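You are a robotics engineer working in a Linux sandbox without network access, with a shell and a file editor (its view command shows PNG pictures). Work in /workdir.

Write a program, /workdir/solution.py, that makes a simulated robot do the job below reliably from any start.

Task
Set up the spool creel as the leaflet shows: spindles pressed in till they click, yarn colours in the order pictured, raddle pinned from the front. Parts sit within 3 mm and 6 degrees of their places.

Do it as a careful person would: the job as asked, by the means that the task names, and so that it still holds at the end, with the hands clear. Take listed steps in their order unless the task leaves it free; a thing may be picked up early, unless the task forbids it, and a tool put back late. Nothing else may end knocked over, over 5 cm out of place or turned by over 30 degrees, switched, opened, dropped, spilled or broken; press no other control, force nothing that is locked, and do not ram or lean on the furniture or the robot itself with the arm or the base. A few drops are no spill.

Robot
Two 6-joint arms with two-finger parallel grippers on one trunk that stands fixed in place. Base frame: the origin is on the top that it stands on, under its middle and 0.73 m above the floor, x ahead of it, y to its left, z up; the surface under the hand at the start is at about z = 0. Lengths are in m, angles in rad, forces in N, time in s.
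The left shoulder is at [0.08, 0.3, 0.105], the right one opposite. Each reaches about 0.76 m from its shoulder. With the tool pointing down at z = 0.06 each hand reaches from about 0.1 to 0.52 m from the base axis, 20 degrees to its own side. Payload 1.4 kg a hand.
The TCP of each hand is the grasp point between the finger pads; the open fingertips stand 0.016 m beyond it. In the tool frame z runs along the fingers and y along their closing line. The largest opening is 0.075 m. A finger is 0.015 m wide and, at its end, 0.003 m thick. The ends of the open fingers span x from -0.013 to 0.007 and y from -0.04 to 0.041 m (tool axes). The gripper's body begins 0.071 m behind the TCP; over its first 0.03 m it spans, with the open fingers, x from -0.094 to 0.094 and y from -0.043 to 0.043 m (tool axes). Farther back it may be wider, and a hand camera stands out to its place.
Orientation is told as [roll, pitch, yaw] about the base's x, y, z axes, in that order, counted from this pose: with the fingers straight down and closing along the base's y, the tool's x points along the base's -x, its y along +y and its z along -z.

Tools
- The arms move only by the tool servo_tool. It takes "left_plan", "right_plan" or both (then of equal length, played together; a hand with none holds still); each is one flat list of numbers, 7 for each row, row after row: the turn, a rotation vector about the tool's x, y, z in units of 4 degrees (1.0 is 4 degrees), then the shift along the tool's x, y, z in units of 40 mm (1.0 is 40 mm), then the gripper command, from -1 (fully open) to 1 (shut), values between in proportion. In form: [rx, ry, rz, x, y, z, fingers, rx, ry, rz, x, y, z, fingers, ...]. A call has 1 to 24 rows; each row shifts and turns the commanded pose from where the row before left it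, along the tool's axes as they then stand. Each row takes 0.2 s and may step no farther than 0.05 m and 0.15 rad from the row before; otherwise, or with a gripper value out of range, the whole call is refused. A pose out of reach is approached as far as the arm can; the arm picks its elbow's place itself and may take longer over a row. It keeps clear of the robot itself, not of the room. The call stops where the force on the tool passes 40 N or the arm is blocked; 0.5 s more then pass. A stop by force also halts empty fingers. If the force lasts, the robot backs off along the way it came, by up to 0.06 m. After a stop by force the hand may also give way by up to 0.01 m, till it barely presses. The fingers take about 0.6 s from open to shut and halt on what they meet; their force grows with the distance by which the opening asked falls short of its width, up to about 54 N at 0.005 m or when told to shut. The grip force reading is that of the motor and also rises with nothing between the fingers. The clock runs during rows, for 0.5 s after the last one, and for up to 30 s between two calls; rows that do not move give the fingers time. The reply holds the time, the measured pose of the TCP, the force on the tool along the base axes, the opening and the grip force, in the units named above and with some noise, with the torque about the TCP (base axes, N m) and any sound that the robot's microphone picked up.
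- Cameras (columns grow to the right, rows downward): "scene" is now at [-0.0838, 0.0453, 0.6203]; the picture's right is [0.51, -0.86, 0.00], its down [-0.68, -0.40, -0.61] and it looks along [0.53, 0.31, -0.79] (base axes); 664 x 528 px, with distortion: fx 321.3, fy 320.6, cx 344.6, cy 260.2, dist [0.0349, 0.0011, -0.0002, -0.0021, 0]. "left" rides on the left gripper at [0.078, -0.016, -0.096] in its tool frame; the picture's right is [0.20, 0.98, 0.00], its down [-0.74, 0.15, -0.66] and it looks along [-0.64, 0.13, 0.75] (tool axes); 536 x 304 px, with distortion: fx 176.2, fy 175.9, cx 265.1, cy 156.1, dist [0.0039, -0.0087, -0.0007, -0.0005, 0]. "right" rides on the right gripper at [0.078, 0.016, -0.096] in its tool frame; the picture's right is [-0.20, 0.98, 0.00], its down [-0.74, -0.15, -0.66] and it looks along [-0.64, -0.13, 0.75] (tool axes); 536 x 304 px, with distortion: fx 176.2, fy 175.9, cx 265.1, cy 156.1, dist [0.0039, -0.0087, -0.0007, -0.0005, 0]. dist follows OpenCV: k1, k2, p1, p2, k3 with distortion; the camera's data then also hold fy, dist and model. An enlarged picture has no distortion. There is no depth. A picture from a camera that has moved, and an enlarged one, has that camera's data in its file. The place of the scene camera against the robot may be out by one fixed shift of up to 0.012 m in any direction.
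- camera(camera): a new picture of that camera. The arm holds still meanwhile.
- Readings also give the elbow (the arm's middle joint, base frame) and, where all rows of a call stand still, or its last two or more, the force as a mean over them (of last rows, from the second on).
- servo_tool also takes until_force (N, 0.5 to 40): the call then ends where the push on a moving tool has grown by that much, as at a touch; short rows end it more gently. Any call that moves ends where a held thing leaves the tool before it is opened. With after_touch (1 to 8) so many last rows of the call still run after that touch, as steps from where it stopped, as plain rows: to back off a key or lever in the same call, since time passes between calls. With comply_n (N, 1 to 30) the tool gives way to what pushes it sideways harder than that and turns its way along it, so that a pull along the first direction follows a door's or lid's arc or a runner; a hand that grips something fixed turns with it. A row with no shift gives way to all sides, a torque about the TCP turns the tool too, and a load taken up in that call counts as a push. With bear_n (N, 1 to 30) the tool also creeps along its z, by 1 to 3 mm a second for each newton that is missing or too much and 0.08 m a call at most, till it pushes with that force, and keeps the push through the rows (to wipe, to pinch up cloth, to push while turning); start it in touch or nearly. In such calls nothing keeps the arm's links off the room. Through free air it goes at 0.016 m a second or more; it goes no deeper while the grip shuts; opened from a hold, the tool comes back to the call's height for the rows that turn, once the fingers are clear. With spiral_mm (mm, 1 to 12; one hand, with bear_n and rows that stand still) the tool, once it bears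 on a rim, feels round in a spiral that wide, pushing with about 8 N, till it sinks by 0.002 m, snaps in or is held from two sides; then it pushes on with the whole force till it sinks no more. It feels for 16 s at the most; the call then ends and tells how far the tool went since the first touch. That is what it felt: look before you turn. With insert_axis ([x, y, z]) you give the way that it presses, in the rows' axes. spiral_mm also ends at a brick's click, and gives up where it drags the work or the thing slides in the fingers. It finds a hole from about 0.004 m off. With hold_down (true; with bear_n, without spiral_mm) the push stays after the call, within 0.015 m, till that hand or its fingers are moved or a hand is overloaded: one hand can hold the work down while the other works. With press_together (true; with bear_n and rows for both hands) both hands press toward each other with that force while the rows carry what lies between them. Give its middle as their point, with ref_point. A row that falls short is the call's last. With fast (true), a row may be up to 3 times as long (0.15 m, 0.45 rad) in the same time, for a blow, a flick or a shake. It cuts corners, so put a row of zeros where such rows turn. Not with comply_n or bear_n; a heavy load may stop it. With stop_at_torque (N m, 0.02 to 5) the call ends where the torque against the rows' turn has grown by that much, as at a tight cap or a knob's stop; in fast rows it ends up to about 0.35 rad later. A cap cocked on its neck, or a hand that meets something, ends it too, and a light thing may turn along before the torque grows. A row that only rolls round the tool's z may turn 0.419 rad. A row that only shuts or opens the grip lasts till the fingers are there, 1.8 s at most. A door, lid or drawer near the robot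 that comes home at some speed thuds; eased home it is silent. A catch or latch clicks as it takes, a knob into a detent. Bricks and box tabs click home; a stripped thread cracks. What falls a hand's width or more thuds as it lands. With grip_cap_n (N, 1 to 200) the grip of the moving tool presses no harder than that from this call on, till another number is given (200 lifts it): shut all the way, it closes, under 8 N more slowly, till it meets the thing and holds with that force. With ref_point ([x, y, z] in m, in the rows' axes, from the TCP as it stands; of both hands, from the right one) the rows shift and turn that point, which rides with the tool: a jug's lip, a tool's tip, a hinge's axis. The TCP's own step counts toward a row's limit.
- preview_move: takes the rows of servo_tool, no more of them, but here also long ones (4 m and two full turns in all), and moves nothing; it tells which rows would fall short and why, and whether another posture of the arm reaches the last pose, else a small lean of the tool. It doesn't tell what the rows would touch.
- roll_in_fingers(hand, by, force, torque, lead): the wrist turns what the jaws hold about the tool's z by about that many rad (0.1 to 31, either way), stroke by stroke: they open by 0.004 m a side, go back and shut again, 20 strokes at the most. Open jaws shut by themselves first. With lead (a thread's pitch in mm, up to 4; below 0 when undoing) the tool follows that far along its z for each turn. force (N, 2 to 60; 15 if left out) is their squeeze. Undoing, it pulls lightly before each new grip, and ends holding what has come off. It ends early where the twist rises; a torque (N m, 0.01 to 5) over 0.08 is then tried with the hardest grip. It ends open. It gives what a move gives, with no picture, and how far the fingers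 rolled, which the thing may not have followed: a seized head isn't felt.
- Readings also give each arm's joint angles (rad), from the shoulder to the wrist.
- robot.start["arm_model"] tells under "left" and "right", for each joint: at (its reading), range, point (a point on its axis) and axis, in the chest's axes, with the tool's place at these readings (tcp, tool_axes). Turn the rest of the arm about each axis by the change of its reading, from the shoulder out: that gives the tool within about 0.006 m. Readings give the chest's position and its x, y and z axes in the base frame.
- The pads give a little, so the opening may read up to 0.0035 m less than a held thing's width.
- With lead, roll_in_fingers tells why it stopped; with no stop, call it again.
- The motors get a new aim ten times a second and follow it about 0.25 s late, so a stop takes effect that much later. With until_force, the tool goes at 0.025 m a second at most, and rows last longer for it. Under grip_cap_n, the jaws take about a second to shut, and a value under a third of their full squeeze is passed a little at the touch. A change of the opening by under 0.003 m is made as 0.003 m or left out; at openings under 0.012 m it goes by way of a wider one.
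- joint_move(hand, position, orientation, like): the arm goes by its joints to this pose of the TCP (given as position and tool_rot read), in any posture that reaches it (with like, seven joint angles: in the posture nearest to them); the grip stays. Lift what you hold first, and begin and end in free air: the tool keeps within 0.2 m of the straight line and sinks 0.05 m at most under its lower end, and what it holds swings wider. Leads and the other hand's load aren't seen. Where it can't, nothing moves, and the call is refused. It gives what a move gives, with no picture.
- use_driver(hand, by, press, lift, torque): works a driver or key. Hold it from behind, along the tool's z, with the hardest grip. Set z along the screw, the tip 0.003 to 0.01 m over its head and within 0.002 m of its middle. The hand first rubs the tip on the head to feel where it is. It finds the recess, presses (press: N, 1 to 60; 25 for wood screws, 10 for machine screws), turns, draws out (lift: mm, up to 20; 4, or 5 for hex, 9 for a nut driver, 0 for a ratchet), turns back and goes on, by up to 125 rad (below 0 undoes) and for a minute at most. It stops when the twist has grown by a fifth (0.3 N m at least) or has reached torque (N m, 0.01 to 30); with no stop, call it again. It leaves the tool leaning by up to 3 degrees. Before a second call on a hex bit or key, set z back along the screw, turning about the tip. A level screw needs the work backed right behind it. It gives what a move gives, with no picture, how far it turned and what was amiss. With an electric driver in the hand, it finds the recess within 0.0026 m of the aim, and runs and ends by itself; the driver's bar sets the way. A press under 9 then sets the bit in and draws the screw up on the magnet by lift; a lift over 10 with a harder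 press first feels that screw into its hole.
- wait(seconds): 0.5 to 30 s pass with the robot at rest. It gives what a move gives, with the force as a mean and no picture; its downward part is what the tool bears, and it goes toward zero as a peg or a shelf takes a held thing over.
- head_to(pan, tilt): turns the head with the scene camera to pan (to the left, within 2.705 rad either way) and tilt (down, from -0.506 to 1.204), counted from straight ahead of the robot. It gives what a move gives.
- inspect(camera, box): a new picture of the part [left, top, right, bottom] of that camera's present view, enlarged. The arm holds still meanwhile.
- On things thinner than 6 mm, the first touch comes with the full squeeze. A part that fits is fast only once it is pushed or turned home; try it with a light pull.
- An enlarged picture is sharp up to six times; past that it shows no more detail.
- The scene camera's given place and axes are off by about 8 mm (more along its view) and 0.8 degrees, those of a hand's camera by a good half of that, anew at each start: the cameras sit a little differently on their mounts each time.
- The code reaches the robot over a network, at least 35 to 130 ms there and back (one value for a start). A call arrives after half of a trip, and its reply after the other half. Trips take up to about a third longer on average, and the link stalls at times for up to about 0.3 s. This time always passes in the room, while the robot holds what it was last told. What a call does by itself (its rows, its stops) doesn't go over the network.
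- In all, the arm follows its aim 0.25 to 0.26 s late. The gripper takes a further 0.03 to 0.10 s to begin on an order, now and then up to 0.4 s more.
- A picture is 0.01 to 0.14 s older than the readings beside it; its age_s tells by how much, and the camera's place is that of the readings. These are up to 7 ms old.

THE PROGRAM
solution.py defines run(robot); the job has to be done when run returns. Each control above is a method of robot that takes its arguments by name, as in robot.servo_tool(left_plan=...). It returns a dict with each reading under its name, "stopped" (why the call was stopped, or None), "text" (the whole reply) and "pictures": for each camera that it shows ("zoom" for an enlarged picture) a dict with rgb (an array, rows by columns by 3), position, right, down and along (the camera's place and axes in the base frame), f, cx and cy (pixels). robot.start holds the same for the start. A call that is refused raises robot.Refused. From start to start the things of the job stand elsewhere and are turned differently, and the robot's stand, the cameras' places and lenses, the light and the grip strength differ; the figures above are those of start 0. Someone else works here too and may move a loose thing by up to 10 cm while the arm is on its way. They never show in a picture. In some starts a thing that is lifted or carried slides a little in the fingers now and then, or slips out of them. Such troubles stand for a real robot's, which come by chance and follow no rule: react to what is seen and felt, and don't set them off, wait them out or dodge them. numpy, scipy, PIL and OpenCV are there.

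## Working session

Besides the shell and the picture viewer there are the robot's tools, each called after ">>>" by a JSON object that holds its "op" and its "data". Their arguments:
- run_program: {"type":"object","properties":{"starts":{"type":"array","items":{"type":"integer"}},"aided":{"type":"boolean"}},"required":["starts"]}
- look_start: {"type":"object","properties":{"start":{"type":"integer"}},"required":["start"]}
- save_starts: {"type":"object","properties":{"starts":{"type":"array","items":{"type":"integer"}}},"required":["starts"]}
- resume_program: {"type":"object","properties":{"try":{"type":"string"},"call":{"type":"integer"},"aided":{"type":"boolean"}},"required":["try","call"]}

Start 0 reads:
t: 0.0
left_position: [0.3992, 0.2969, 0.1131]
left_tool_rot: [-0.007, -0.007, 0.009]
left_contact_force: [-0.6, -0.7, 0.6]
left_wrist_torque: [-0.01, 0.0, 0.01]
left_opening: 0.0751
left_grasp_force: 0.1
left_joint angles: [0.003, 0.428, 0.0, 1.349, 1.358, 1.564, 0.014]
left_elbow: [0.19, 0.2989, 0.345]
right_position: [0.3992, -0.2964, 0.1305]
right_tool_rot: [0.009, -0.007, -0.009]
right_contact_force: [-1.4, -0.4, 0.0]
right_wrist_torque: [0.01, 0.02, 0.02]
right_opening: 0.0751
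right_grasp_force: 0.0
right_joint angles: [0.005, 0.433, 0.0, 1.272, 1.429, 1.562, 0.012]
right_elbow: [0.1909, -0.299, 0.345]
chest position: [0.0002, 0.0, 0.1051]
chest axes: [[1.0, 0.0, 0.0], [0.0, 1.0, 0.0], [0.0, 0.0, 1.0]]
head pan, tilt: [0.538, 0.913]
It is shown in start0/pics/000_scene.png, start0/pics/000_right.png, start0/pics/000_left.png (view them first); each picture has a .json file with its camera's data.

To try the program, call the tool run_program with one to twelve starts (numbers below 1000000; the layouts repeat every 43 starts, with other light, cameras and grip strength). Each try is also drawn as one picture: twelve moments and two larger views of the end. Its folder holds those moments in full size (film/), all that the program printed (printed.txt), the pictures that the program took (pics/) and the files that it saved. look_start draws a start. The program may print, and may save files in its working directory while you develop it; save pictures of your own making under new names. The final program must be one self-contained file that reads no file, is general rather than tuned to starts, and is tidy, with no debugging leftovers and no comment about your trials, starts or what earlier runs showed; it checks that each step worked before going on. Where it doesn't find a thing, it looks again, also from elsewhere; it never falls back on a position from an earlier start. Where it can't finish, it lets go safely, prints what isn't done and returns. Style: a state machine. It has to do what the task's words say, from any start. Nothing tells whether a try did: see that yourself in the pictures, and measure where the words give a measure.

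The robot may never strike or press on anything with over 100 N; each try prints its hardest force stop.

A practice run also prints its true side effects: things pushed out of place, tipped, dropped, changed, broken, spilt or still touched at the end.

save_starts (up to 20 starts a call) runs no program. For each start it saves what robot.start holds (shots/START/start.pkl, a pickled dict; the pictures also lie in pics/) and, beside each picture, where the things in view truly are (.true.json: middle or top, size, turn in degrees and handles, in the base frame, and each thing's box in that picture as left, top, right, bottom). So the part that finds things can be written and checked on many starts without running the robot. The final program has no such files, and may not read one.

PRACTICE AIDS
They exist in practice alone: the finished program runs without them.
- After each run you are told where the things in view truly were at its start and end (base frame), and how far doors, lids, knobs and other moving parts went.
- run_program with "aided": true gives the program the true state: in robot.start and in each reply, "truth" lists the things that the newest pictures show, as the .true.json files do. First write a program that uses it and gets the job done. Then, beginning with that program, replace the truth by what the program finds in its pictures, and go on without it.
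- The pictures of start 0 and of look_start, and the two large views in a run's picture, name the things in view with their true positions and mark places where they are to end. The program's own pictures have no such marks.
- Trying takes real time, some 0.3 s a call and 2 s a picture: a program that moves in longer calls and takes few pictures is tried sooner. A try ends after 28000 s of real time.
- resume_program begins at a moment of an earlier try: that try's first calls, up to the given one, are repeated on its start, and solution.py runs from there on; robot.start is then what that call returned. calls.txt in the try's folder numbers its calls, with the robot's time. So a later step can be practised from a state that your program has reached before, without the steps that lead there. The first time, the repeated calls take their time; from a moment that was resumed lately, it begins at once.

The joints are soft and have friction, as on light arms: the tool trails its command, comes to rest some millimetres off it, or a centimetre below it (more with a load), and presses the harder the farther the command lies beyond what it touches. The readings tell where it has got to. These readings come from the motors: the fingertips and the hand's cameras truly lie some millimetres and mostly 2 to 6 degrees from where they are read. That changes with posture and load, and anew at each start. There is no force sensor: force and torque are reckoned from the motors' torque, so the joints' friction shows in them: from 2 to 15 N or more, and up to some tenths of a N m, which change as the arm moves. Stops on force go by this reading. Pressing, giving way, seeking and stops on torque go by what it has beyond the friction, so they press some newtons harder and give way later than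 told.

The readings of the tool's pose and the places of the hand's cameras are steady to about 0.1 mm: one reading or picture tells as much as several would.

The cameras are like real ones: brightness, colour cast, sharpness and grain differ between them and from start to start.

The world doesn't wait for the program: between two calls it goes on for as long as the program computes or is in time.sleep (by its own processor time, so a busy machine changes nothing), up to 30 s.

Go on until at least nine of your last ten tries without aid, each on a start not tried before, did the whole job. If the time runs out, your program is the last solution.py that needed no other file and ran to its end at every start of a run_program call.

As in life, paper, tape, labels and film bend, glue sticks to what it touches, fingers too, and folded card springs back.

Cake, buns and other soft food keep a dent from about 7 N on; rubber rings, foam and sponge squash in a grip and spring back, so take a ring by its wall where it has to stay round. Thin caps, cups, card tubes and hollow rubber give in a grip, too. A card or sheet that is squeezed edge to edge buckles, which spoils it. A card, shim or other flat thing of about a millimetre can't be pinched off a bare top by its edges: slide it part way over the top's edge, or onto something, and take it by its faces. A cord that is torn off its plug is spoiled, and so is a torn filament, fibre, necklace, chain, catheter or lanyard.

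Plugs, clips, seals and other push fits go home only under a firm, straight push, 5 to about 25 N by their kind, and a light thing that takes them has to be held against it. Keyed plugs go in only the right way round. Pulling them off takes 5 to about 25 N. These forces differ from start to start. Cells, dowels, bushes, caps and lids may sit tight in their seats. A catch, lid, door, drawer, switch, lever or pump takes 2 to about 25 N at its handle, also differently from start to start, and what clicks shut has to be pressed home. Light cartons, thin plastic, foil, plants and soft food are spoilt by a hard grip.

```bash
cd /workdir; ls -laR . | head -50; cat start0/pics/*.json; nproc; free -g; python3 -V
```

```text
.:
total 16
drwxr-xr-x  4 agent agent 4096 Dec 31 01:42 .
drwxr-xr-x 22 root  root  4096 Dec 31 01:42 ..
drwxr-xr-x  2 agent agent 4096 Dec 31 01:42 pics
drwxr-xr-x  3 agent agent 4096 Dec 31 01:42 start0

./pics:
total 8
drwxr-xr-x 2 agent agent 4096 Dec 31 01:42 .
drwxr-xr-x 4 agent agent 4096 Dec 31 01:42 ..

./start0:
total 12
drwxr-xr-x 3 agent agent 4096 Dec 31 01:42 .
drwxr-xr-x 4 agent agent 4096 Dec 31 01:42 ..
drwxr-xr-x 2 agent agent 4096 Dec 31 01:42 pics

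./start0/pics:
total 1056
drwxr-xr-x 2 agent agent   4096 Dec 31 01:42 .
drwxr-xr-x 3 agent agent   4096 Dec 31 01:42 ..
-rw-r--r-- 1 agent agent    279 Jan  1  1970 000_left.json
-rw-r--r-- 1 agent agent 238602 Jan  1  1970 000_left.png
-rw-r--r-- 1 agent agent    278 Jan  1  1970 000_right.json
-rw-r--r-- 1 agent agent 238202 Jan  1  1970 000_right.png
-rw-r--r-- 1 agent agent    277 Jan  1  1970 000_scene.json
-rw-r--r-- 1 agent agent 576466 Jan  1  1970 000_scene.png
{"position": [0.3204, 0.2809, 0.2089], "right": [-0.2137, 0.9769, -0.0072], "down": [0.7325, 0.1652, 0.6604], "along": [0.6463, 0.1359, -0.7509], "f": 176.2, "cx": 265.1, "cy": 156.1, "fy": 175.9, "dist": [0.0039, -0.0087, -0.0007, -0.0005, 0], "model": "radial", "age_s": 0.035}{"position": [0.3206, -0.2807, 0.2266], "right": [0.2087, 0.978, 0.0101], "down": [0.733, -0.1632, 0.6603], "along": [0.6474, -0.1305, -0.7509], "f": 176.2, "cx": 265.1, "cy": 156.1, "fy": 175.9, "dist": [0.0039, -0.0087, -0.0007, -0.0005, 0], "model": "radial", "age_s": 0.028}{"position": [-0.0838, 0.0453, 0.6203], "right": [0.5118, -0.8591, 0.0], "down": [-0.6795, -0.4048, -0.6119], "along": [0.5257, 0.3132, -0.7909], "f": 321.3, "cx": 344.6, "cy": 260.2, "fy": 320.6, "dist": [0.0349, 0.0011, -0.0002, -0.0021, 0], "model": "radial", "age_s": 0.04}2
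               total        used        free      shared  buff/cache   available
Mem:               3           0           3           0           0           3
Swap:              0           0           0
Python 3.13.15
```

View /workdir/start0/pics/000_scene.png

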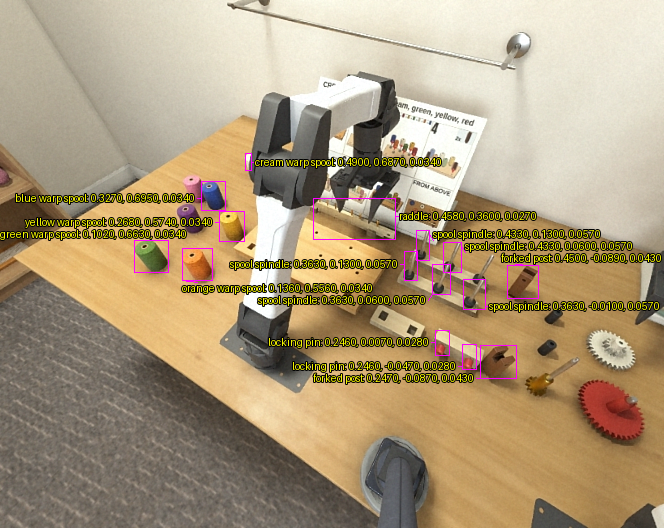

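View /workdir/start0/pics/000_right.png

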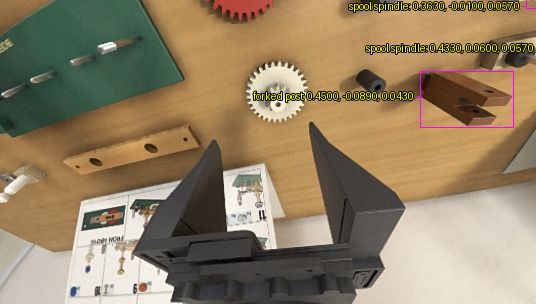

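View /workdir/start0/pics/000_left.png

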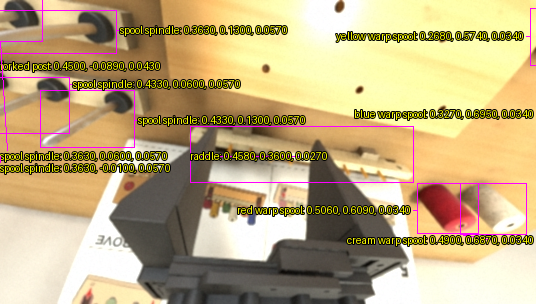

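>>> {"op": "save_starts", "data": {"starts": [0,1,2,3,4,5,6,7,8,9,10,11,12,13,14,15,16,17,18,19]}}

```text
shots/0: start.pkl, pics/000_scene.true.json, pics/000_right.true.json, pics/000_left.true.json
shots/1: start.pkl, pics/000_scene.true.json, pics/000_right.true.json, pics/000_left.true.json
shots/2: start.pkl, pics/000_scene.true.json, pics/000_right.true.json, pics/000_left.true.json
shots/3: start.pkl, pics/000_scene.true.json, pics/000_right.true.json, pics/000_left.true.json
shots/4: start.pkl, pics/000_scene.true.json, pics/000_right.true.json, pics/000_left.true.json
shots/5: start.pkl, pics/000_scene.true.json, pics/000_right.true.json, pics/000_left.true.json
shots/6: start.pkl, pics/000_scene.true.json, pics/000_right.true.json, pics/000_left.true.json
shots/7: start.pkl, pics/000_scene.true.json, pics/000_right.true.json, pics/000_left.true.json
shots/8: start.pkl, pics/000_scene.true.json, pics/000_right.true.json, pics/000_left.true.json
shots/9: start.pkl, pics/000_scene.true.json, pics/000_right.true.json, pics/000_left.true.json
shots/10: start.pkl, pics/000_scene.true.json, pics/000_right.true.json, pics/000_left.true.json
shots/11: start.pkl, pics/000_scene.true.json, pics/000_right.true.json, pics/000_left.true.json
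shots/12: start.pkl, pics/000_scene.true.json, pics/000_right.true.json, pics/000_left.true.json
shots/13: start.pkl, pics/000_scene.true.json, pics/000_right.true.json, pics/000_left.true.json
shots/14: start.pkl, pics/000_scene.true.json, pics/000_right.true.json, pics/000_left.true.json
shots/15: start.pkl, pics/000_scene.true.json, pics/000_right.true.json, pics/000_left.true.json
shots/16: start.pkl, pics/000_scene.true.json, pics/000_right.true.json, pics/000_left.true.json
shots/17: start.pkl, pics/000_scene.true.json, pics/000_right.true.json, pics/000_left.true.json
shots/18: start.pkl, pics/000_scene.true.json, pics/000_right.true.json, pics/000_left.true.json
shots/19: start.pkl, pics/000_scene.true.json, pics/000_right.true.json, pics/000_left.true.json
```

>>> {"op": "look_start", "data": {"start": 1}}

```text
t: 0.0
left_position: [0.3996, 0.2964, 0.1204]
left_tool_rot: [-0.01, -0.009, 0.007]
left_contact_force: [-0.7, 0.7, -0.2]
left_wrist_torque: [-0.01, -0.04, -0.03]
left_opening: 0.0749
left_grasp_force: 0.0
left_joint angles: [0.005, 0.429, 0.0, 1.318, 1.386, 1.56, 0.012]
left_elbow: [0.1898, 0.299, 0.3451]
right_position: [0.3993, -0.2969, 0.1308]
right_tool_rot: [0.007, -0.007, -0.01]
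right_contact_force: [-1.3, -0.1, -0.2]
right_wrist_torque: [0.01, 0.03, -0.03]
right_opening: 0.0749
right_grasp_force: 0.0
right_joint angles: [0.003, 0.433, 0.0, 1.274, 1.428, 1.564, 0.014]
right_elbow: [0.1912, -0.2999, 0.345]
chest position: [-0.0001, 0.0001, 0.105]
chest axes: [[1.0, 0.0, 0.0], [0.0, 1.0, 0.0], [0.0, 0.0, 1.0]]
head pan, tilt: [0.548, 0.977]
pictures: runs/002_start1/pics/000_scene.png, runs/002_start1/pics/000_right.png, runs/002_start1/pics/000_left.png
```

>>> {"op": "save_starts", "data": {"starts": [20,21,22,23,24,25,26,27,28,29,30,31,32,33,34,35,36,37,38,39]}}

```text
shots/20: start.pkl, pics/000_scene.true.json, pics/000_right.true.json, pics/000_left.true.json
shots/21: start.pkl, pics/000_scene.true.json, pics/000_right.true.json, pics/000_left.true.json
shots/22: start.pkl, pics/000_scene.true.json, pics/000_right.true.json, pics/000_left.true.json
shots/23: start.pkl, pics/000_scene.true.json, pics/000_right.true.json, pics/000_left.true.json
shots/24: start.pkl, pics/000_scene.true.json, pics/000_right.true.json, pics/000_left.true.json
shots/25: start.pkl, pics/000_scene.true.json, pics/000_right.true.json, pics/000_left.true.json
shots/26: start.pkl, pics/000_scene.true.json, pics/000_right.true.json, pics/000_left.true.json
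shots/27: start.pkl, pics/000_scene.true.json, pics/000_right.true.json, pics/000_left.true.json
shots/28: start.pkl, pics/000_scene.true.json, pics/000_right.true.json, pics/000_left.true.json
shots/29: start.pkl, pics/000_scene.true.json, pics/000_right.true.json, pics/000_left.true.json
shots/30: start.pkl, pics/000_scene.true.json, pics/000_right.true.json, pics/000_left.true.json
shots/31: start.pkl, pics/000_scene.true.json, pics/000_right.true.json, pics/000_left.true.json
shots/32: start.pkl, pics/000_scene.true.json, pics/000_right.true.json, pics/000_left.true.json
shots/33: start.pkl, pics/000_scene.true.json, pics/000_right.true.json, pics/000_left.true.json
shots/34: start.pkl, pics/000_scene.true.json, pics/000_right.true.json, pics/000_left.true.json
shots/35: start.pkl, pics/000_scene.true.json, pics/000_right.true.json, pics/000_left.true.json
shots/36: start.pkl, pics/000_scene.true.json, pics/000_right.true.json, pics/000_left.true.json
shots/37: start.pkl, pics/000_scene.true.json, pics/000_right.true.json, pics/000_left.true.json
shots/38: start.pkl, pics/000_scene.true.json, pics/000_right.true.json, pics/000_left.true.json
shots/39: start.pkl, pics/000_scene.true.json, pics/000_right.true.json, pics/000_left.true.json
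```

```bash
cd /workdir; ls shots/0 shots/0/pics; cat shots/0/pics/000_scene.true.json; echo; python3 -c "
import pickle
d=pickle.load(open('shots/0/start.pkl','rb'))
for k,v in d.items():
    if k=='pictures':
        for c,p in v.items(): print(c,{a:(b if a!='rgb' else b.shape) for a,b in p.items()})
    else: print(k,repr(v))
"; pip list 2>/dev/null
```

```text
shots/0:
pics
start.pkl

shots/0/pics:
000_left.json
000_left.png
000_left.true.json
000_right.json
000_right.png
000_right.true.json
000_scene.json
000_scene.png
000_scene.true.json
{"time_s": 0.0, "things": [{"name": "blue warp spool", "centre": [0.327, 0.695, 0.034], "size": [0.044, 0.044, 0.068], "yaw": -92.0, "tilt": 0, "foot_top_z": [0.0, 0.068], "box": [201, 181, 225, 210]}, {"name": "orange warp spool", "centre": [0.136, 0.556, 0.034], "size": [0.044, 0.044, 0.068], "yaw": -98.0, "tilt": 0, "foot_top_z": [0.0, 0.068], "box": [182, 248, 212, 280]}, {"name": "cream warp spool", "centre": [0.49, 0.687, 0.034], "size": [0.044, 0.044, 0.068], "yaw": -93.0, "tilt": 0, "foot_top_z": [0.0, 0.068], "box": [245, 153, 251, 170]}, {"name": "green warp spool", "centre": [0.102, 0.663, 0.034], "size": [0.044, 0.044, 0.068], "yaw": 119.0, "tilt": 0, "foot_top_z": [0.0, 0.068], "box": [134, 240, 168, 272]}, {"name": "yellow warp spool", "centre": [0.268, 0.574, 0.034], "size": [0.044, 0.044, 0.068], "yaw": -91.0, "tilt": 0, "foot_top_z": [0.0, 0.068], "box": [219, 211, 244, 241]}, {"name": "red warp spool", "centre": [0.506, 0.609, 0.034], "size": [0.044, 0.044, 0.068], "yaw": 124.0, "tilt": 0, "foot_top_z": [0.0, 0.068]}, {"name": "forked post", "centre": [0.45, -0.089, 0.043], "size": [0.024, 0.03, 0.086], "yaw": 79.0, "tilt": 0, "foot_top_z": [0.0, 0.086], "box": [507, 265, 538, 298]}, {"name": "forked post", "centre":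 [0.247, -0.087, 0.043], "size": [0.024, 0.03, 0.086], "yaw": 136.0, "tilt": 0, "foot_top_z": [0.0, 0.086], "box": [480, 345, 516, 378]}, {"name": "raddle", "centre": [0.458, 0.36, 0.027], "size": [0.3, 0.01, 0.05], "yaw": -90.0, "tilt": 0, "foot_top_z": [0.002, 0.052], "box": [313, 198, 395, 239]}, {"name": "locking pin", "centre": [0.246, 0.007, 0.028], "size": [0.016, 0.016, 0.051], "yaw": -90.0, "tilt": 93, "foot_top_z": [0.018, 0.037], "box": [435, 330, 449, 355]}, {"name": "locking pin", "centre": [0.246, -0.047, 0.028], "size": [0.016, 0.016, 0.051], "yaw": -90.0, "tilt": 93, "foot_top_z": [0.018, 0.037], "box": [462, 344, 476, 369]}, {"name": "spool spindle", "centre": [0.363, 0.13, 0.057], "size": [0.024, 0.024, 0.107], "yaw": -90.0, "tilt": 0, "foot_top_z": [0.003, 0.11], "box": [404, 251, 417, 280]}, {"name": "spool spindle", "centre": [0.363, 0.06, 0.057], "size": [0.024, 0.024, 0.107], "yaw": -90.0, "tilt": 0, "foot_top_z": [0.003, 0.11], "box": [432, 264, 450, 294]}, {"name": "spool spindle", "centre": [0.363, -0.01, 0.057], "size": [0.024, 0.024, 0.107], "yaw": -90.0, "tilt": 0, "foot_top_z": [0.003, 0.11], "box": [463, 279, 485, 309]}, {"name": "spool spindle", "centre": [0.433, 0.13, 0.057], "size": [0.024, 0.024, 0.107], "yaw": -90.0, "tilt": 0, "foot_top_z": [0.003, 0.11], "box": [416, 230, 429, 260]}, {"name": "spool spindle", "centre": [0.433, 0.06, 0.057], "size": [0.024, 0.024, 0.107], "yaw": -90.0, "tilt": 0, "foot_top_z": [0.003, 0.11], "box": [443, 242, 461, 272]}]}
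stopped None
text 't: 0.0\nleft_position: [0.3992, 0.2969, 0.1131]\nleft_tool_rot: [-0.007, -0.007, 0.009]\nleft_contact_force: [-0.6, -0.7, 0.6]\nleft_wrist_torque: [-0.01, 0.0, 0.01]\nleft_opening: 0.0751\nleft_grasp_force: 0.1\nleft_joint angles: [0.003, 0.428, 0.0, 1.349, 1.358, 1.564, 0.014]\nleft_elbow: [0.19, 0.2989, 0.345]\nright_position: [0.3992, -0.2964, 0.1305]\nright_tool_rot: [0.009, -0.007, -0.009]\nright_contact_force: [-1.4, -0.4, 0.0]\nright_wrist_torque: [0.01, 0.02, 0.02]\nright_opening: 0.0751\nright_grasp_force: 0.0\nright_joint angles: [0.005, 0.433, 0.0, 1.272, 1.429, 1.562, 0.012]\nright_elbow: [0.1909, -0.299, 0.345]\nchest position: [0.0002, 0.0, 0.1051]\nchest axes: [[1.0, 0.0, 0.0], [0.0, 1.0, 0.0], [0.0, 0.0, 1.0]]\nhead pan, tilt: [0.538, 0.913]'
t 0.0
left_position [0.3992, 0.2969, 0.1131]
left_tool_rot [-0.007, -0.007, 0.009]
left_contact_force [-0.6, -0.7, 0.6]
left_wrist_torque [-0.01, 0.0, 0.01]
left_opening 0.0751
left_grasp_force 0.1
left_joint angles [0.003, 0.428, 0.0, 1.349, 1.358, 1.564, 0.014]
left_elbow [0.19, 0.2989, 0.345]
right_position [0.3992, -0.2964, 0.1305]
right_tool_rot [0.009, -0.007, -0.009]
right_contact_force [-1.4, -0.4, 0.0]
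right_wrist_torque [0.01, 0.02, 0.02]
right_opening 0.0751
right_grasp_force 0.0
right_joint angles [0.005, 0.433, 0.0, 1.272, 1.429, 1.562, 0.012]
right_elbow [0.1909, -0.299, 0.345]
chest position [0.0002, 0.0, 0.1051]
chest axes [[1.0, 0.0, 0.0], [0.0, 1.0, 0.0], [0.0, 0.0, 1.0]]
head pan, tilt [0.538, 0.913]
scene {'position': array([-0.0838,  0.0453,  0.6203]), 'right': array([ 0.5118, -0.8591,  0.    ]), 'down': array([-0.6795, -0.4048, -0.6119]), 'along': array([ 0.5257,  0.3132, -0.7909]), 'f': 321.3, 'cx': 344.6, 'cy': 260.2, 'fy': 320.6, 'dist': array([ 0.0349,  0.0011, -0.0002, -0.0021,  0.    ]), 'model': 'radial', 'age_s': 0.04, 'rgb': (528, 664, 3)}
right {'position': array([ 0.3206, -0.2807,  0.2266]), 'right': array([0.2087, 0.978 , 0.0101]), 'down': array([ 0.733 , -0.1632,  0.6603]), 'along': array([ 0.6474, -0.1305, -0.7509]), 'f': 176.2, 'cx': 265.1, 'cy': 156.1, 'fy': 175.9, 'dist': array([ 0.0039, -0.0087, -0.0007, -0.0005,  0.    ]), 'model': 'radial', 'age_s': 0.028, 'rgb': (304, 536, 3)}
left {'position': array([0.3204, 0.2809, 0.2089]), 'right': array([-0.2137,  0.9769, -0.0072]), 'down': array([0.7325, 0.1652, 0.6604]), 'along': array([ 0.6463,  0.1359, -0.7509]), 'f': 176.2, 'cx': 265.1, 'cy': 156.1, 'fy': 175.9, 'dist': array([ 0.0039, -0.0087, -0.0007, -0.0005,  0.    ]), 'model': 'radial', 'age_s': 0.035, 'rgb': (304, 536, 3)}
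arm_model {'left': {'at': [0.00436, 0.42778, 0.0, 1.34949, 1.35787, 1.56434, 0.01361], 'range': [[-2.58309, 3.01942], [-1.53589, 2.05949], [0.0, 0.0], [0.03491, 3.05433], [-1.53589, 1.53589], [0.03491, 3.10669], [-2.05949, 2.05949]], 'point': [[0.06, 0.3, -0.0409], [0.08, 0.2999, 0.0], [0.08, 0.2999, 0.0], [0.1895, 0.2994, 0.2403], [0.4416, 0.2983, 0.2488], [0.4816, 0.2982, 0.175], [0.4423, 0.2981, 0.1395]], 'axis': [[0.0, 0.0, -1.0], [0.0043, 1.0, 0.0], [0.0, 0.0, 0.0], [0.0043, 1.0, 0.0], [0.0043, 1.0, 0.0], [1.0, -0.0043, 0.0066], [-0.0066, 0.0066, 1.0]], 'slides': [False, False, False, False, False, False, False], 'tcp': [0.3992, 0.2969, 0.0082], 'tool_axes': [[-0.9999, -0.0093, -0.0065], [-0.0092, 0.9999, -0.0066], [0.0066, -0.0066, -1.0]]}, 'right': {'at': [0.00489, 0.43337, 0.0, 1.27182, 1.42925, 1.56242, 0.01309], 'range': [[-2.58309, 3.01942], [-1.53589, 2.05949], [0.0, 0.0], [0.03491, 3.05433], [-1.53589, 1.53589], [0.03491, 3.10669], [-2.05949, 2.05949]], 'point': [[0.06, -0.3, -0.0409], [0.08, -0.2999, 0.0], [0.08, -0.2999, 0.0], [0.1908, -0.2993, 0.2396], [0.4417, -0.2981, 0.2663], [0.4817, -0.298, 0.1926], [0.4425, -0.2978, 0.157]], 'axis': [[0.0, 0.0, 1.0], [-0.0049, 1.0, 0.0], [0.0, 0.0, 0.0], [-0.0049, 1.0, 0.0], [-0.0049, 1.0, 0.0], [-1.0, -0.0049, -0.0072], [0.0071, 0.0084, -0.9999]], 'slides': [False, False, False, False, False, False, False], 'tcp': [0.3994, -0.2964, 0.0257], 'tool_axes': [[-0.9999, 0.0082, -0.0071], [0.0081, 0.9999, 0.0085], [0.0071, 0.0084, -0.9999]]}}
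```

View /workdir/runs/002_start1/pics/000_scene.png

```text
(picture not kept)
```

>>> {"op": "save_starts", "data": {"starts": [40,41,42]}}

```text
shots/40: start.pkl, pics/000_scene.true.json, pics/000_right.true.json, pics/000_left.true.json
shots/41: start.pkl, pics/000_scene.true.json, pics/000_right.true.json, pics/000_left.true.json
shots/42: start.pkl, pics/000_scene.true.json, pics/000_right.true.json, pics/000_left.true.json
```

```bash
cd /workdir; mkdir -p view; python3 -c "
import pickle,cv2,numpy as np
print(cv2.__version__, np.__version__)
for k in range(4):
    ims=[]
    for s in range(k*9,k*9+9):
        d=pickle.load(open(f'shots/{s}/start.pkl','rb'))
        im=cv2.resize(d['pictures']['scene']['rgb'],(664,528))[:,:,::-1].copy()
        cv2.putText(im,str(s),(10,30),0,1,(0,0,255),2)
        ims.append(im)
    cv2.imwrite(f'view/sheet{k}.png',np.vstack([np.hstack(ims[i*3:i*3+3]) for i in range(3)]))
"; python3 -m pip list 2>/dev/null; which gcc g++ cc
```

```text
4.12.0 2.3.5which: no gcc in (/usr/local/sbin:/usr/local/bin:/usr/sbin:/usr/bin:/sbin:/bin)
which: no g++ in (/usr/local/sbin:/usr/local/bin:/usr/sbin:/usr/bin:/sbin:/bin)
which: no cc in (/usr/local/sbin:/usr/local/bin:/usr/sbin:/usr/bin:/sbin:/bin)
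```

View /workdir/view/sheet0.png

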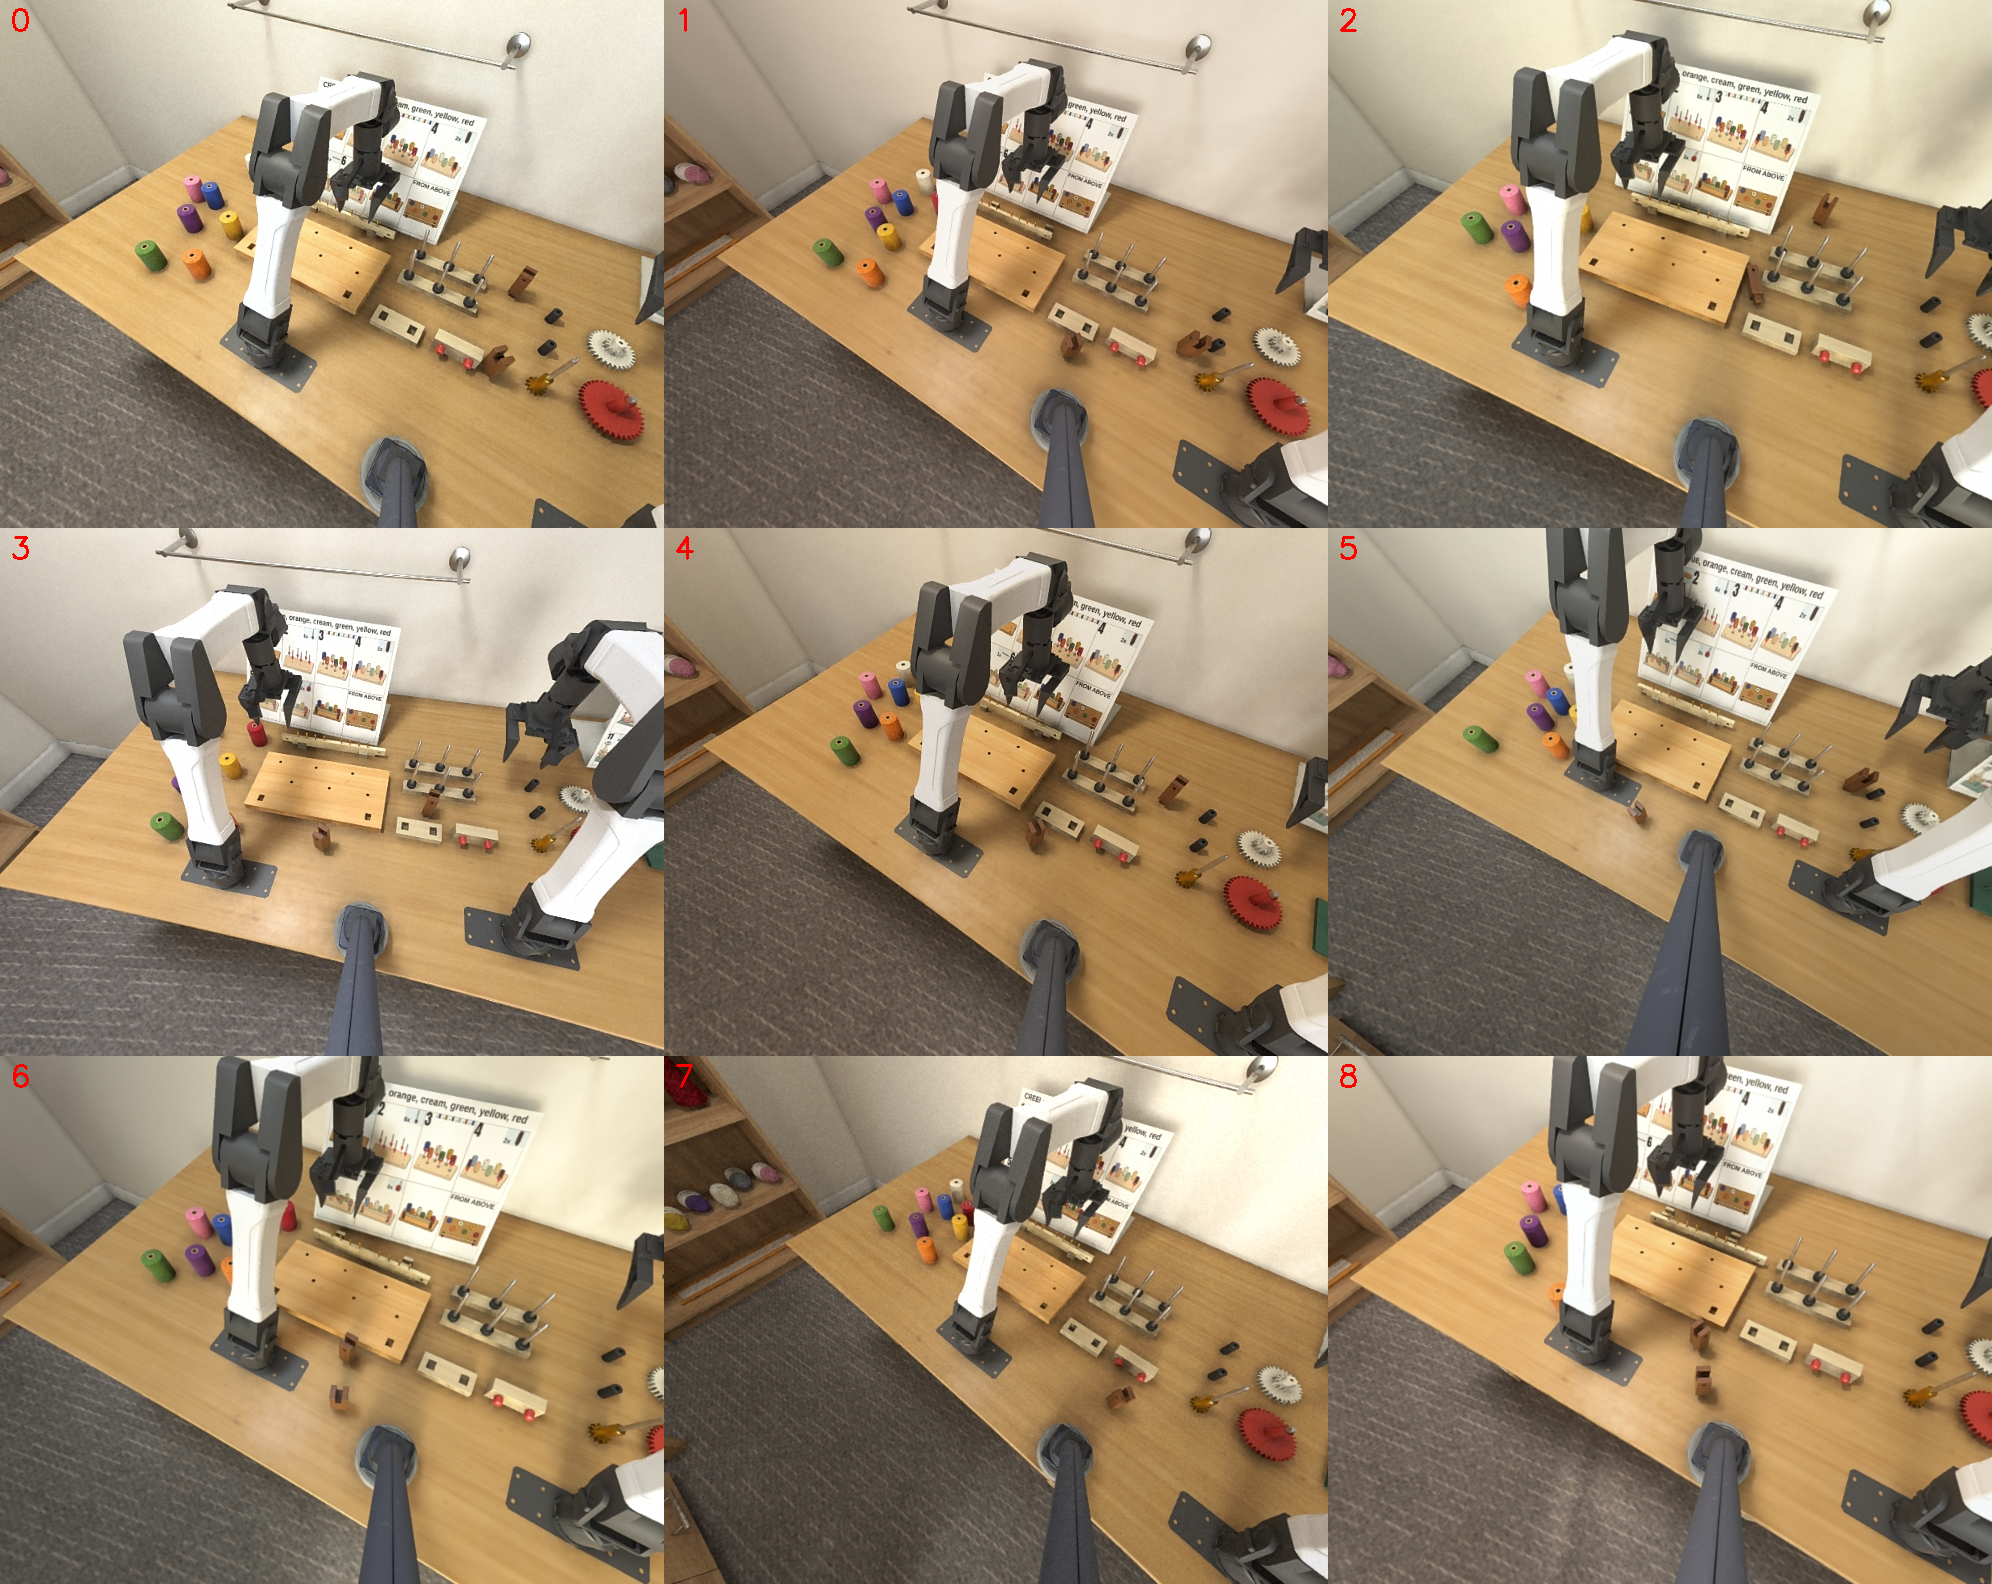

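```bash
cd /workdir; python3 -c "
import json,pickle,numpy as np
for s in range(43):
    T={}
    for c in ['scene','left','right']:
        for t in json.load(open(f'shots/{s}/pics/000_{c}.true.json'))['things']:
            T[(t['name'],tuple(t['centre']))]=t
    d=pickle.load(open(f'shots/{s}/start.pkl','rb'))
    out=[]
    for (n,c),t in T.items():
        if n=='spool spindle' or n=='locking pin': continue
        out.append(f\"{n.split()[0][:3]}({c[0]*1000:.0f},{c[1]*1000:.0f}\"+(f\",{t['yaw']:.0f})\" if 'spool' not in n else ')'))
    sp=[c for (n,c) in T if n=='spool spindle']; pn=[c for (n,c) in T if n=='locking pin']
    print(s,' '.join(out),'sp',sp[0][:2],len(sp),'pin',[p[:2] for p in pn], np.round(d['pictures']['scene']['position'],2))
"
cat > solution.py <<'EOF'
import numpy as np, pickle
def run(robot):
    print([a for a in dir(robot) if not a.startswith('_')])
    r=robot.servo_tool(left_plan=[0,0,0,0,0,-1,-1]*3)
    print(r.keys(), r['text'], r['pictures'].keys())
    r=robot.joint_move(hand='left',position=[0.2,0.62,0.25],orientation=[0,0,1.0])
    print(r['text'])
    r=robot.camera(camera='scene')
    r=robot.inspect(camera='scene',box=[300,70,500,250])
    print(r['text'], {k:(v if k!='rgb' else v.shape) for k,v in r['pictures']['zoom'].items()})
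    for b in [[310,75,410,165],[390,90,490,190],[300,140,400,230],[380,160,480,250],[220,190,420,330],[380,220,540,390]]:
        r=robot.inspect(camera='scene',box=b)
        print(r['t'],{k:(v if k!='rgb' else v.shape) for k,v in r['pictures']['zoom'].items()})
EOF
```

```text
0 blu(327,695) ora(136,556) cre(490,687) gre(102,663) yel(268,574) red(506,609) for(450,-89,79) for(247,-87,136) rad(458,360,-90) sp (0.363, 0.13) 5 pin [(0.246, 0.007), (0.246, -0.047)] [-0.08  0.05  0.62]
1 blu(269,616) ora(51,518) cre(372,621) gre(42,651) yel(155,558) red(321,522) for(126,35,-140) for(252,-169,3) rad(385,350,-91) sp (0.313, 0.08) 5 pin [(0.196, -0.043), (0.196, -0.097)] [-0.09  0.04  0.61]
2 blu(332,536) ora(123,431) cre(486,511) gre(220,622) yel(337,427) red(405,500) for(575,-84,162) for(331,10,-65) rad(458,210,-90) sp (0.363, -0.02) 5 pin [(0.246, -0.143), (0.246, -0.197)] [-0.08  0.03  0.62]
3 blu(335,488) ora(156,341) cre(440,521) gre(125,466) yel(317,401) red(443,378) for(159,114,69) for(298,-115,-99) rad(458,160,-90) sp (0.363, -0.07) 5 pin [(0.246, -0.193), (0.246, -0.247)] [-0.08  0.02  0.62]
4 blu(345,668) ora(237,591) cre(417,708) gre(116,626) yel(362,589) red(449,605) for(424,-80,-105) for(168,125,-125) rad(458,360,-90) sp (0.363, 0.13) 5 pin [(0.246, 0.007), (0.246, -0.047)] [-0.09  0.04  0.61]
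5 blu(198,519) ora(79,440) cre(294,532) gre(8,616) yel(180,434) red(280,457) for(13,162,-107) for(320,-264,0) rad(358,210,-90) sp (0.263, -0.02) 5 pin [(0.146, -0.143), (0.146, -0.197)] [-0.1   0.03  0.6 ]
6 blu(284,538) ora(191,442) cre(400,521) gre(129,600) yel(295,453) red(391,435) for(136,137,-94) for(46,110,20) rad(382,207,-92) sp (0.313, -0.02) 5 pin [(0.196, -0.143), (0.196, -0.197)] [-0.09  0.04  0.61]
7 blu(344,680) ora(182,586) cre(423,704) gre(185,785) yel(308,578) red(371,602) for(148,-29,52) rad(458,360,-90) sp (0.363, 0.13) 6 pin [(0.246, 0.007), (0.246, -0.047)] [-0.1   0.05  0.61]
8 blu(353,583) ora(114,404) cre(441,586) gre(156,555) yel(337,492) red(425,506) for(168,119,-24) for(91,75,-59) rad(421,227,-90) sp (0.363, 0.03) 5 pin [(0.246, -0.093), (0.246, -0.147)] [-0.09  0.04  0.61]
9 blu(322,78) ora(103,-70) cre(480,5) gre(159,50) yel(329,-22) red(396,-10) for(152,-169,-20) for(148,-426,131) rad(431,-240,-94) sp (0.363, -0.47) 5 pin [(0.246, -0.593), (0.246, -0.647)] [-0.09 -0.05  0.62]
10 blu(327,578) ora(129,392) cre(395,637) gre(144,554) yel(288,471) red(459,467) for(303,-31,-31) for(336,-220,-103) rad(458,260,-90) sp (0.363, 0.03) 5 pin [(0.246, -0.093), (0.246, -0.147)] [-0.07  0.04  0.63]
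11 blu(314,586) ora(167,490) cre(426,590) gre(173,653) yel(283,509) red(471,478) for(302,-28,-131) for(139,198,-174) rad(458,260,-90) sp (0.363, 0.03) 5 pin [(0.246, -0.093), (0.246, -0.147)] [-0.08  0.04  0.62]
12 blu(274,636) ora(191,550) cre(420,624) gre(164,702) yel(287,548) red(386,543) for(271,-162,-6) for(457,16,-122) rad(408,310,-90) sp (0.313, 0.08) 5 pin [(0.196, -0.043), (0.196, -0.097)] [-0.08  0.03  0.61]
13 blu(330,278) ora(115,159) cre(503,288) gre(204,386) yel(186,192) red(361,180) for(131,-208,168) for(118,-56,-23) rad(497,-27,-87) sp (0.363, -0.27) 5 pin [(0.246, -0.393), (0.246, -0.447)] [-0.08 -0.    0.61]
14 blu(307,676) ora(162,534) cre(518,632) gre(253,777) yel(283,574) red(395,589) for(313,25,-122) for(309,113,-55) rad(458,360,-90) sp (0.363, 0.13) 5 pin [(0.246, 0.007), (0.246, -0.047)] [-0.09  0.05  0.61]
15 blu(328,436) cre(510,432) gre(233,513) yel(236,355) red(409,357) for(318,-83,116) for(320,-298,-88) rad(458,110,-90) sp (0.363, -0.12) 6 pin [(0.246, -0.243), (0.246, -0.297)] [-0.07  0.03  0.63]
16 blu(314,490) ora(150,272) cre(454,473) gre(162,507) yel(272,394) red(471,400) for(340,-272,41) for(553,-126,-77) rad(430,120,-92) sp (0.363, -0.07) 5 pin [(0.246, -0.193), (0.246, -0.247)] [-0.08  0.03  0.62]
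17 blu(337,482) cre(477,497) gre(224,601) yel(322,384) red(426,417) for(201,-80,-31) for(29,-87,21) rad(432,123,-88) sp (0.363, -0.07) 6 pin [(0.246, -0.193), (0.246, -0.247)] [-0.09  0.02  0.6 ]
18 blu(351,670) ora(213,591) cre(462,678) gre(135,639) yel(311,572) red(428,602) for(142,-8,-51) for(54,127,-56) rad(458,360,-90) sp (0.363, 0.13) 5 pin [(0.246, 0.007), (0.246, -0.047)] [-0.09  0.04  0.61]
19 blu(317,486) ora(260,413) cre(432,479) gre(246,590) yel(331,376) red(448,379) for(88,137,15) for(159,129,174) rad(458,160,-90) sp (0.363, -0.07) 5 pin [(0.246, -0.193), (0.246, -0.247)] [-0.08  0.03  0.62]
20 blu(327,670) ora(212,611) cre(446,713) gre(211,790) yel(293,574) red(408,635) for(220,-94,-116) for(428,-69,-71) rad(458,360,-90) sp (0.363, 0.13) 5 pin [(0.246, 0.007), (0.246, -0.047)] [-0.08  0.05  0.62]
21 blu(294,640) ora(74,456) cre(470,630) gre(70,682) yel(244,555) red(408,529) for(420,-120,-147) for(462,72,135) rad(408,310,-90) sp (0.313, 0.08) 5 pin [(0.196, -0.043), (0.196, -0.097)] [-0.08  0.05  0.62]
22 blu(312,674) ora(104,508) cre(409,722) gre(136,684) yel(315,588) red(409,572) for(362,-103,1) for(314,15,-51) rad(458,360,-90) sp (0.363, 0.13) 5 pin [(0.246, 0.007), (0.246, -0.047)] [-0.08  0.05  0.62]
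23 blu(302,681) ora(170,494) cre(485,665) gre(118,638) yel(316,598) red(391,583) for(483,-40,-160) for(203,86,-11) rad(458,360,-90) sp (0.363, 0.13) 5 pin [(0.246, 0.007), (0.246, -0.047)] [-0.09  0.04  0.61]
24 blu(335,677) ora(152,488) cre(474,699) gre(124,725) yel(243,587) red(329,600) for(114,93,42) for(553,123,-176) rad(458,360,-90) sp (0.363, 0.13) 5 pin [(0.246, 0.007), (0.246, -0.047)] [-0.09  0.05  0.62]
25 blu(320,425) ora(190,336) cre(389,418) gre(159,440) yel(279,357) red(411,330) for(277,-351,-66) for(484,-196,88) rad(430,75,-91) sp (0.363, -0.12) 5 pin [(0.246, -0.243), (0.246, -0.297)] [-0.08  0.01  0.61]
26 blu(321,591) ora(157,457) cre(560,539) gre(194,649) yel(237,503) red(476,524) for(286,22,120) for(67,-114,29) rad(458,260,-90) sp (0.363, 0.03) 5 pin [(0.246, -0.093), (0.246, -0.147)] [-0.09  0.03  0.61]
27 blu(280,529) ora(123,406) cre(362,553) gre(95,581) yel(239,465) red(337,460) for(141,90,19) for(385,26,15) rad(408,210,-90) sp (0.313, -0.02) 5 pin [(0.196, -0.143), (0.196, -0.197)] [-0.09  0.03  0.61]
28 blu(333,686) ora(111,484) cre(430,666) gre(97,616) yel(336,614) red(448,596) for(310,-78,179) for(484,132,-88) rad(420,361,-91) sp (0.363, 0.13) 5 pin [(0.246, 0.007), (0.246, -0.047)] [-0.08  0.05  0.62]
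29 blu(330,680) ora(219,588) cre(530,597) gre(172,759) yel(337,604) red(438,599) for(205,-106,-127) for(492,104,87) rad(502,361,-94) sp (0.363, 0.13) 5 pin [(0.246, 0.007), (0.246, -0.047)] [-0.1   0.04  0.6 ]
30 blu(315,672) ora(116,494) cre(512,613) gre(104,748) yel(235,595) red(421,621) for(284,-102,-129) for(358,-81,104) rad(458,360,-90) sp (0.363, 0.13) 5 pin [(0.246, 0.007), (0.246, -0.047)] [-0.08  0.05  0.63]
31 blu(333,587) ora(252,481) cre(475,568) gre(121,568) yel(345,506) red(426,486) for(35,122,150) for(534,-35,-119) rad(458,260,-90) sp (0.363, 0.03) 5 pin [(0.246, -0.093), (0.246, -0.147)] [-0.09  0.04  0.61]
32 blu(345,683) ora(128,559) cre(431,696) gre(157,803) yel(245,619) red(383,608) for(303,5,-178) rad(420,398,-91) sp (0.363, 0.13) 6 pin [(0.246, 0.007), (0.246, -0.047)] [-0.09  0.05  0.62]
33 blu(316,484) ora(172,372) cre(540,458) gre(147,518) yel(305,408) red(417,434) for(178,157,-11) for(142,-206,133) rad(458,160,-90) sp (0.363, -0.07) 5 pin [(0.246, -0.193), (0.246, -0.247)] [-0.08  0.02  0.61]
34 blu(255,621) ora(107,493) cre(367,623) gre(55,582) yel(198,545) red(363,551) for(138,64,114) for(136,-16,-145) rad(408,310,-90) sp (0.313, 0.08) 5 pin [(0.196, -0.043), (0.196, -0.097)] [-0.09  0.05  0.62]
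35 blu(324,394) ora(155,217) cre(424,405) gre(143,427) yel(271,299) red(447,295) for(535,-214,70) for(184,-201,30) rad(458,60,-90) sp (0.363, -0.17) 5 pin [(0.246, -0.293), (0.246, -0.347)] [-0.09  0.02  0.6 ]
36 blu(305,681) ora(138,500) cre(398,685) gre(136,639) yel(275,593) red(385,613) for(380,-92,-66) for(141,39,37) rad(458,360,-90) sp (0.363, 0.13) 5 pin [(0.246, 0.007), (0.246, -0.047)] [-0.09  0.04  0.61]
37 blu(339,486) cre(500,415) gre(120,522) yel(325,415) red(426,383) for(344,-327,124) for(168,148,93) rad(458,160,-90) sp (0.363, -0.07) 6 pin [(0.246, -0.193), (0.246, -0.247)] [-0.07  0.02  0.62]
38 blu(298,488) ora(229,390) cre(453,514) gre(202,575) yel(313,382) red(466,429) for(175,166,-94) for(356,-307,-82) rad(458,160,-90) sp (0.363, -0.07) 5 pin [(0.246, -0.193), (0.246, -0.247)] [-0.09  0.02  0.61]
39 blu(334,691) ora(103,492) cre(447,682) gre(129,719) yel(245,611) red(478,559) for(387,-107,-24) for(99,428,-31) rad(483,361,-88) sp (0.363, 0.13) 5 pin [(0.246, 0.007), (0.246, -0.047)] [-0.08  0.04  0.63]
40 blu(275,714) ora(105,528) cre(342,785) gre(109,778) yel(287,640) red(355,669) for(137,-74,155) for(484,67,179) rad(408,410,-90) sp (0.313, 0.18) 5 pin [(0.196, 0.057), (0.196, 0.003)] [-0.09  0.05  0.61]
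41 blu(306,542) ora(169,439) cre(467,539) gre(150,563) yel(277,438) red(425,457) for(127,17,-5) for(430,-229,-79) rad(428,171,-92) sp (0.363, -0.02) 5 pin [(0.246, -0.143), (0.246, -0.197)] [-0.08  0.03  0.62]
42 blu(332,368) ora(203,306) cre(460,397) gre(185,447) yel(311,297) red(451,245) for(168,172,-146) for(44,-136,103) rad(432,26,-88) sp (0.363, -0.17) 5 pin [(0.246, -0.293), (0.246, -0.347)] [-0.09  0.01  0.6 ]
```

>>> {"op": "run_program", "data": {"starts": [0], "aided": true}}

```text
start 0: the program crashed; ended at 1 s after 2 calls; force stops 0; side effects: none; picture: runs/005_start0/film.png
truly, at the start (base frame, m): blue warp spool middle [0.327, 0.695, 0.034], turned -92.0 degrees; orange warp spool middle [0.136, 0.556, 0.034], turned -98.0 degrees; cream warp spool middle [0.49, 0.687, 0.034], turned -93.0 degrees; green warp spool middle [0.102, 0.663, 0.034], turned 119.0 degrees; yellow warp spool middle [0.268, 0.574, 0.034], turned -91.0 degrees; red warp spool middle [0.506, 0.609, 0.034], turned 124.0 degrees; forked post middle [0.45, -0.089, 0.043], turned 79.0 degrees; forked post middle [0.247, -0.087, 0.043], turned 136.0 degrees; raddle middle [0.458, 0.36, 0.027], turned -90.0 degrees; locking pin middle [0.246, 0.007, 0.028], turned -90.0 degrees; locking pin middle [0.246, -0.047, 0.028], turned -90.0 degrees; spool spindle middle [0.363, 0.13, 0.057], turned -90.0 degrees; spool spindle middle [0.363, 0.06, 0.057], turned -90.0 degrees; spool spindle middle [0.363, -0.01, 0.057], turned -90.0 degrees; spool spindle middle [0.433, 0.13, 0.057], turned -90.0 degrees; spool spindle middle [0.433, 0.06, 0.057], turned -90.0 degrees
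truly, at the end (base frame, m): blue warp spool middle [0.327, 0.695, 0.034], turned -92.0 degrees; orange warp spool middle [0.136, 0.556, 0.034], turned -98.0 degrees; cream warp spool middle [0.49, 0.687, 0.034], turned -93.0 degrees; green warp spool middle [0.102, 0.663, 0.034], turned 119.0 degrees; yellow warp spool middle [0.268, 0.574, 0.034], turned -91.0 degrees; red warp spool middle [0.506, 0.609, 0.034], turned 124.0 degrees; forked post middle [0.45, -0.089, 0.043], turned 79.0 degrees; forked post middle [0.247, -0.087, 0.043], turned 136.0 degrees; raddle middle [0.458, 0.36, 0.027], turned -90.0 degrees; locking pin middle [0.246, 0.007, 0.028], turned -90.0 degrees; locking pin middle [0.246, -0.047, 0.028], turned -90.0 degrees; spool spindle middle [0.363, 0.13, 0.057], turned -90.0 degrees; spool spindle middle [0.363, 0.06, 0.057], turned -90.0 degrees; spool spindle middle [0.363, -0.01, 0.057], turned -90.0 degrees; spool spindle middle [0.433, 0.13, 0.057], turned -90.0 degrees; spool spindle middle [0.433, 0.06, 0.057], turned -90.0 degrees
['Refused', 'start']
dict_keys(['stopped', 'text', 't', 'left_position', 'left_tool_rot', 'left_contact_force', 'left_wrist_torque', 'left_opening', 'left_grasp_force', 'left_joint angles', 'left_elbow', 'left hand out of reach, approached as far as the arm can', 'right_position', 'right_tool_rot', 'right_contact_force', 'right_wrist_torque', 'right_opening', 'right_grasp_force', 'right_joint angles', 'right_elbow', "left joints allow a turn about the tool's z of", 'chest position', 'chest axes', 'head pan, tilt', 'truth', 'pictures']) t: 0.9
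left_position: [0.4071, 0.2975, 0.1544]
left_tool_rot: [-0.007, -0.047, 0.01]
left_contact_force: [-9.7, -0.5, -5.2]
left_wrist_torque: [-0.01, -0.37, 0.02]
left_opening: 0.0751
left_grasp_force: 0.0
left_joint angles: [0.003, 0.443, 0.0, 1.155, 1.496, 1.564, 0.012]
left_elbow: [0.1931, 0.3, 0.3441]
left hand out of reach, approached as far as the arm can: row 2 (row 2: joint 4 at its end (1 is at the shoulder); short by 0.039 m and 0.0 rad)
right_position: [0.3992, -0.2962, 0.1305]
right_tool_rot: [0.009, -0.007, -0.007]
right_contact_force: [-1.0, -0.3, 0.1]
right_wrist_torque: [-0.04, -0.01, 0.0]
right_opening: 0.0751
right_grasp_force: 0.1
right_joint angles: [0.005, 0.433, 0.0, 1.272, 1.429, 1.562, 0.014]
right_elbow: [0.1909, -0.299, 0.345]
left joints allow a turn about the tool's z of: [2.094, -2.094]
chest position: [0.0002, 0.0, 0.1051]
chest axes: [[1.0, 0.0, 0.0], [0.0, 1.0, 0.0], [0.0, 0.0, 1.0]]
head pan, tilt: [0.538, 0.913] dict_keys([])
Traceback (most recent call last):
  File "solution.py", line 6, in run
    r=robot.joint_move(hand='left',position=[0.2,0.62,0.25],orientation=[0,0,1.0])
Refused: it found no way there; nothing moved
```

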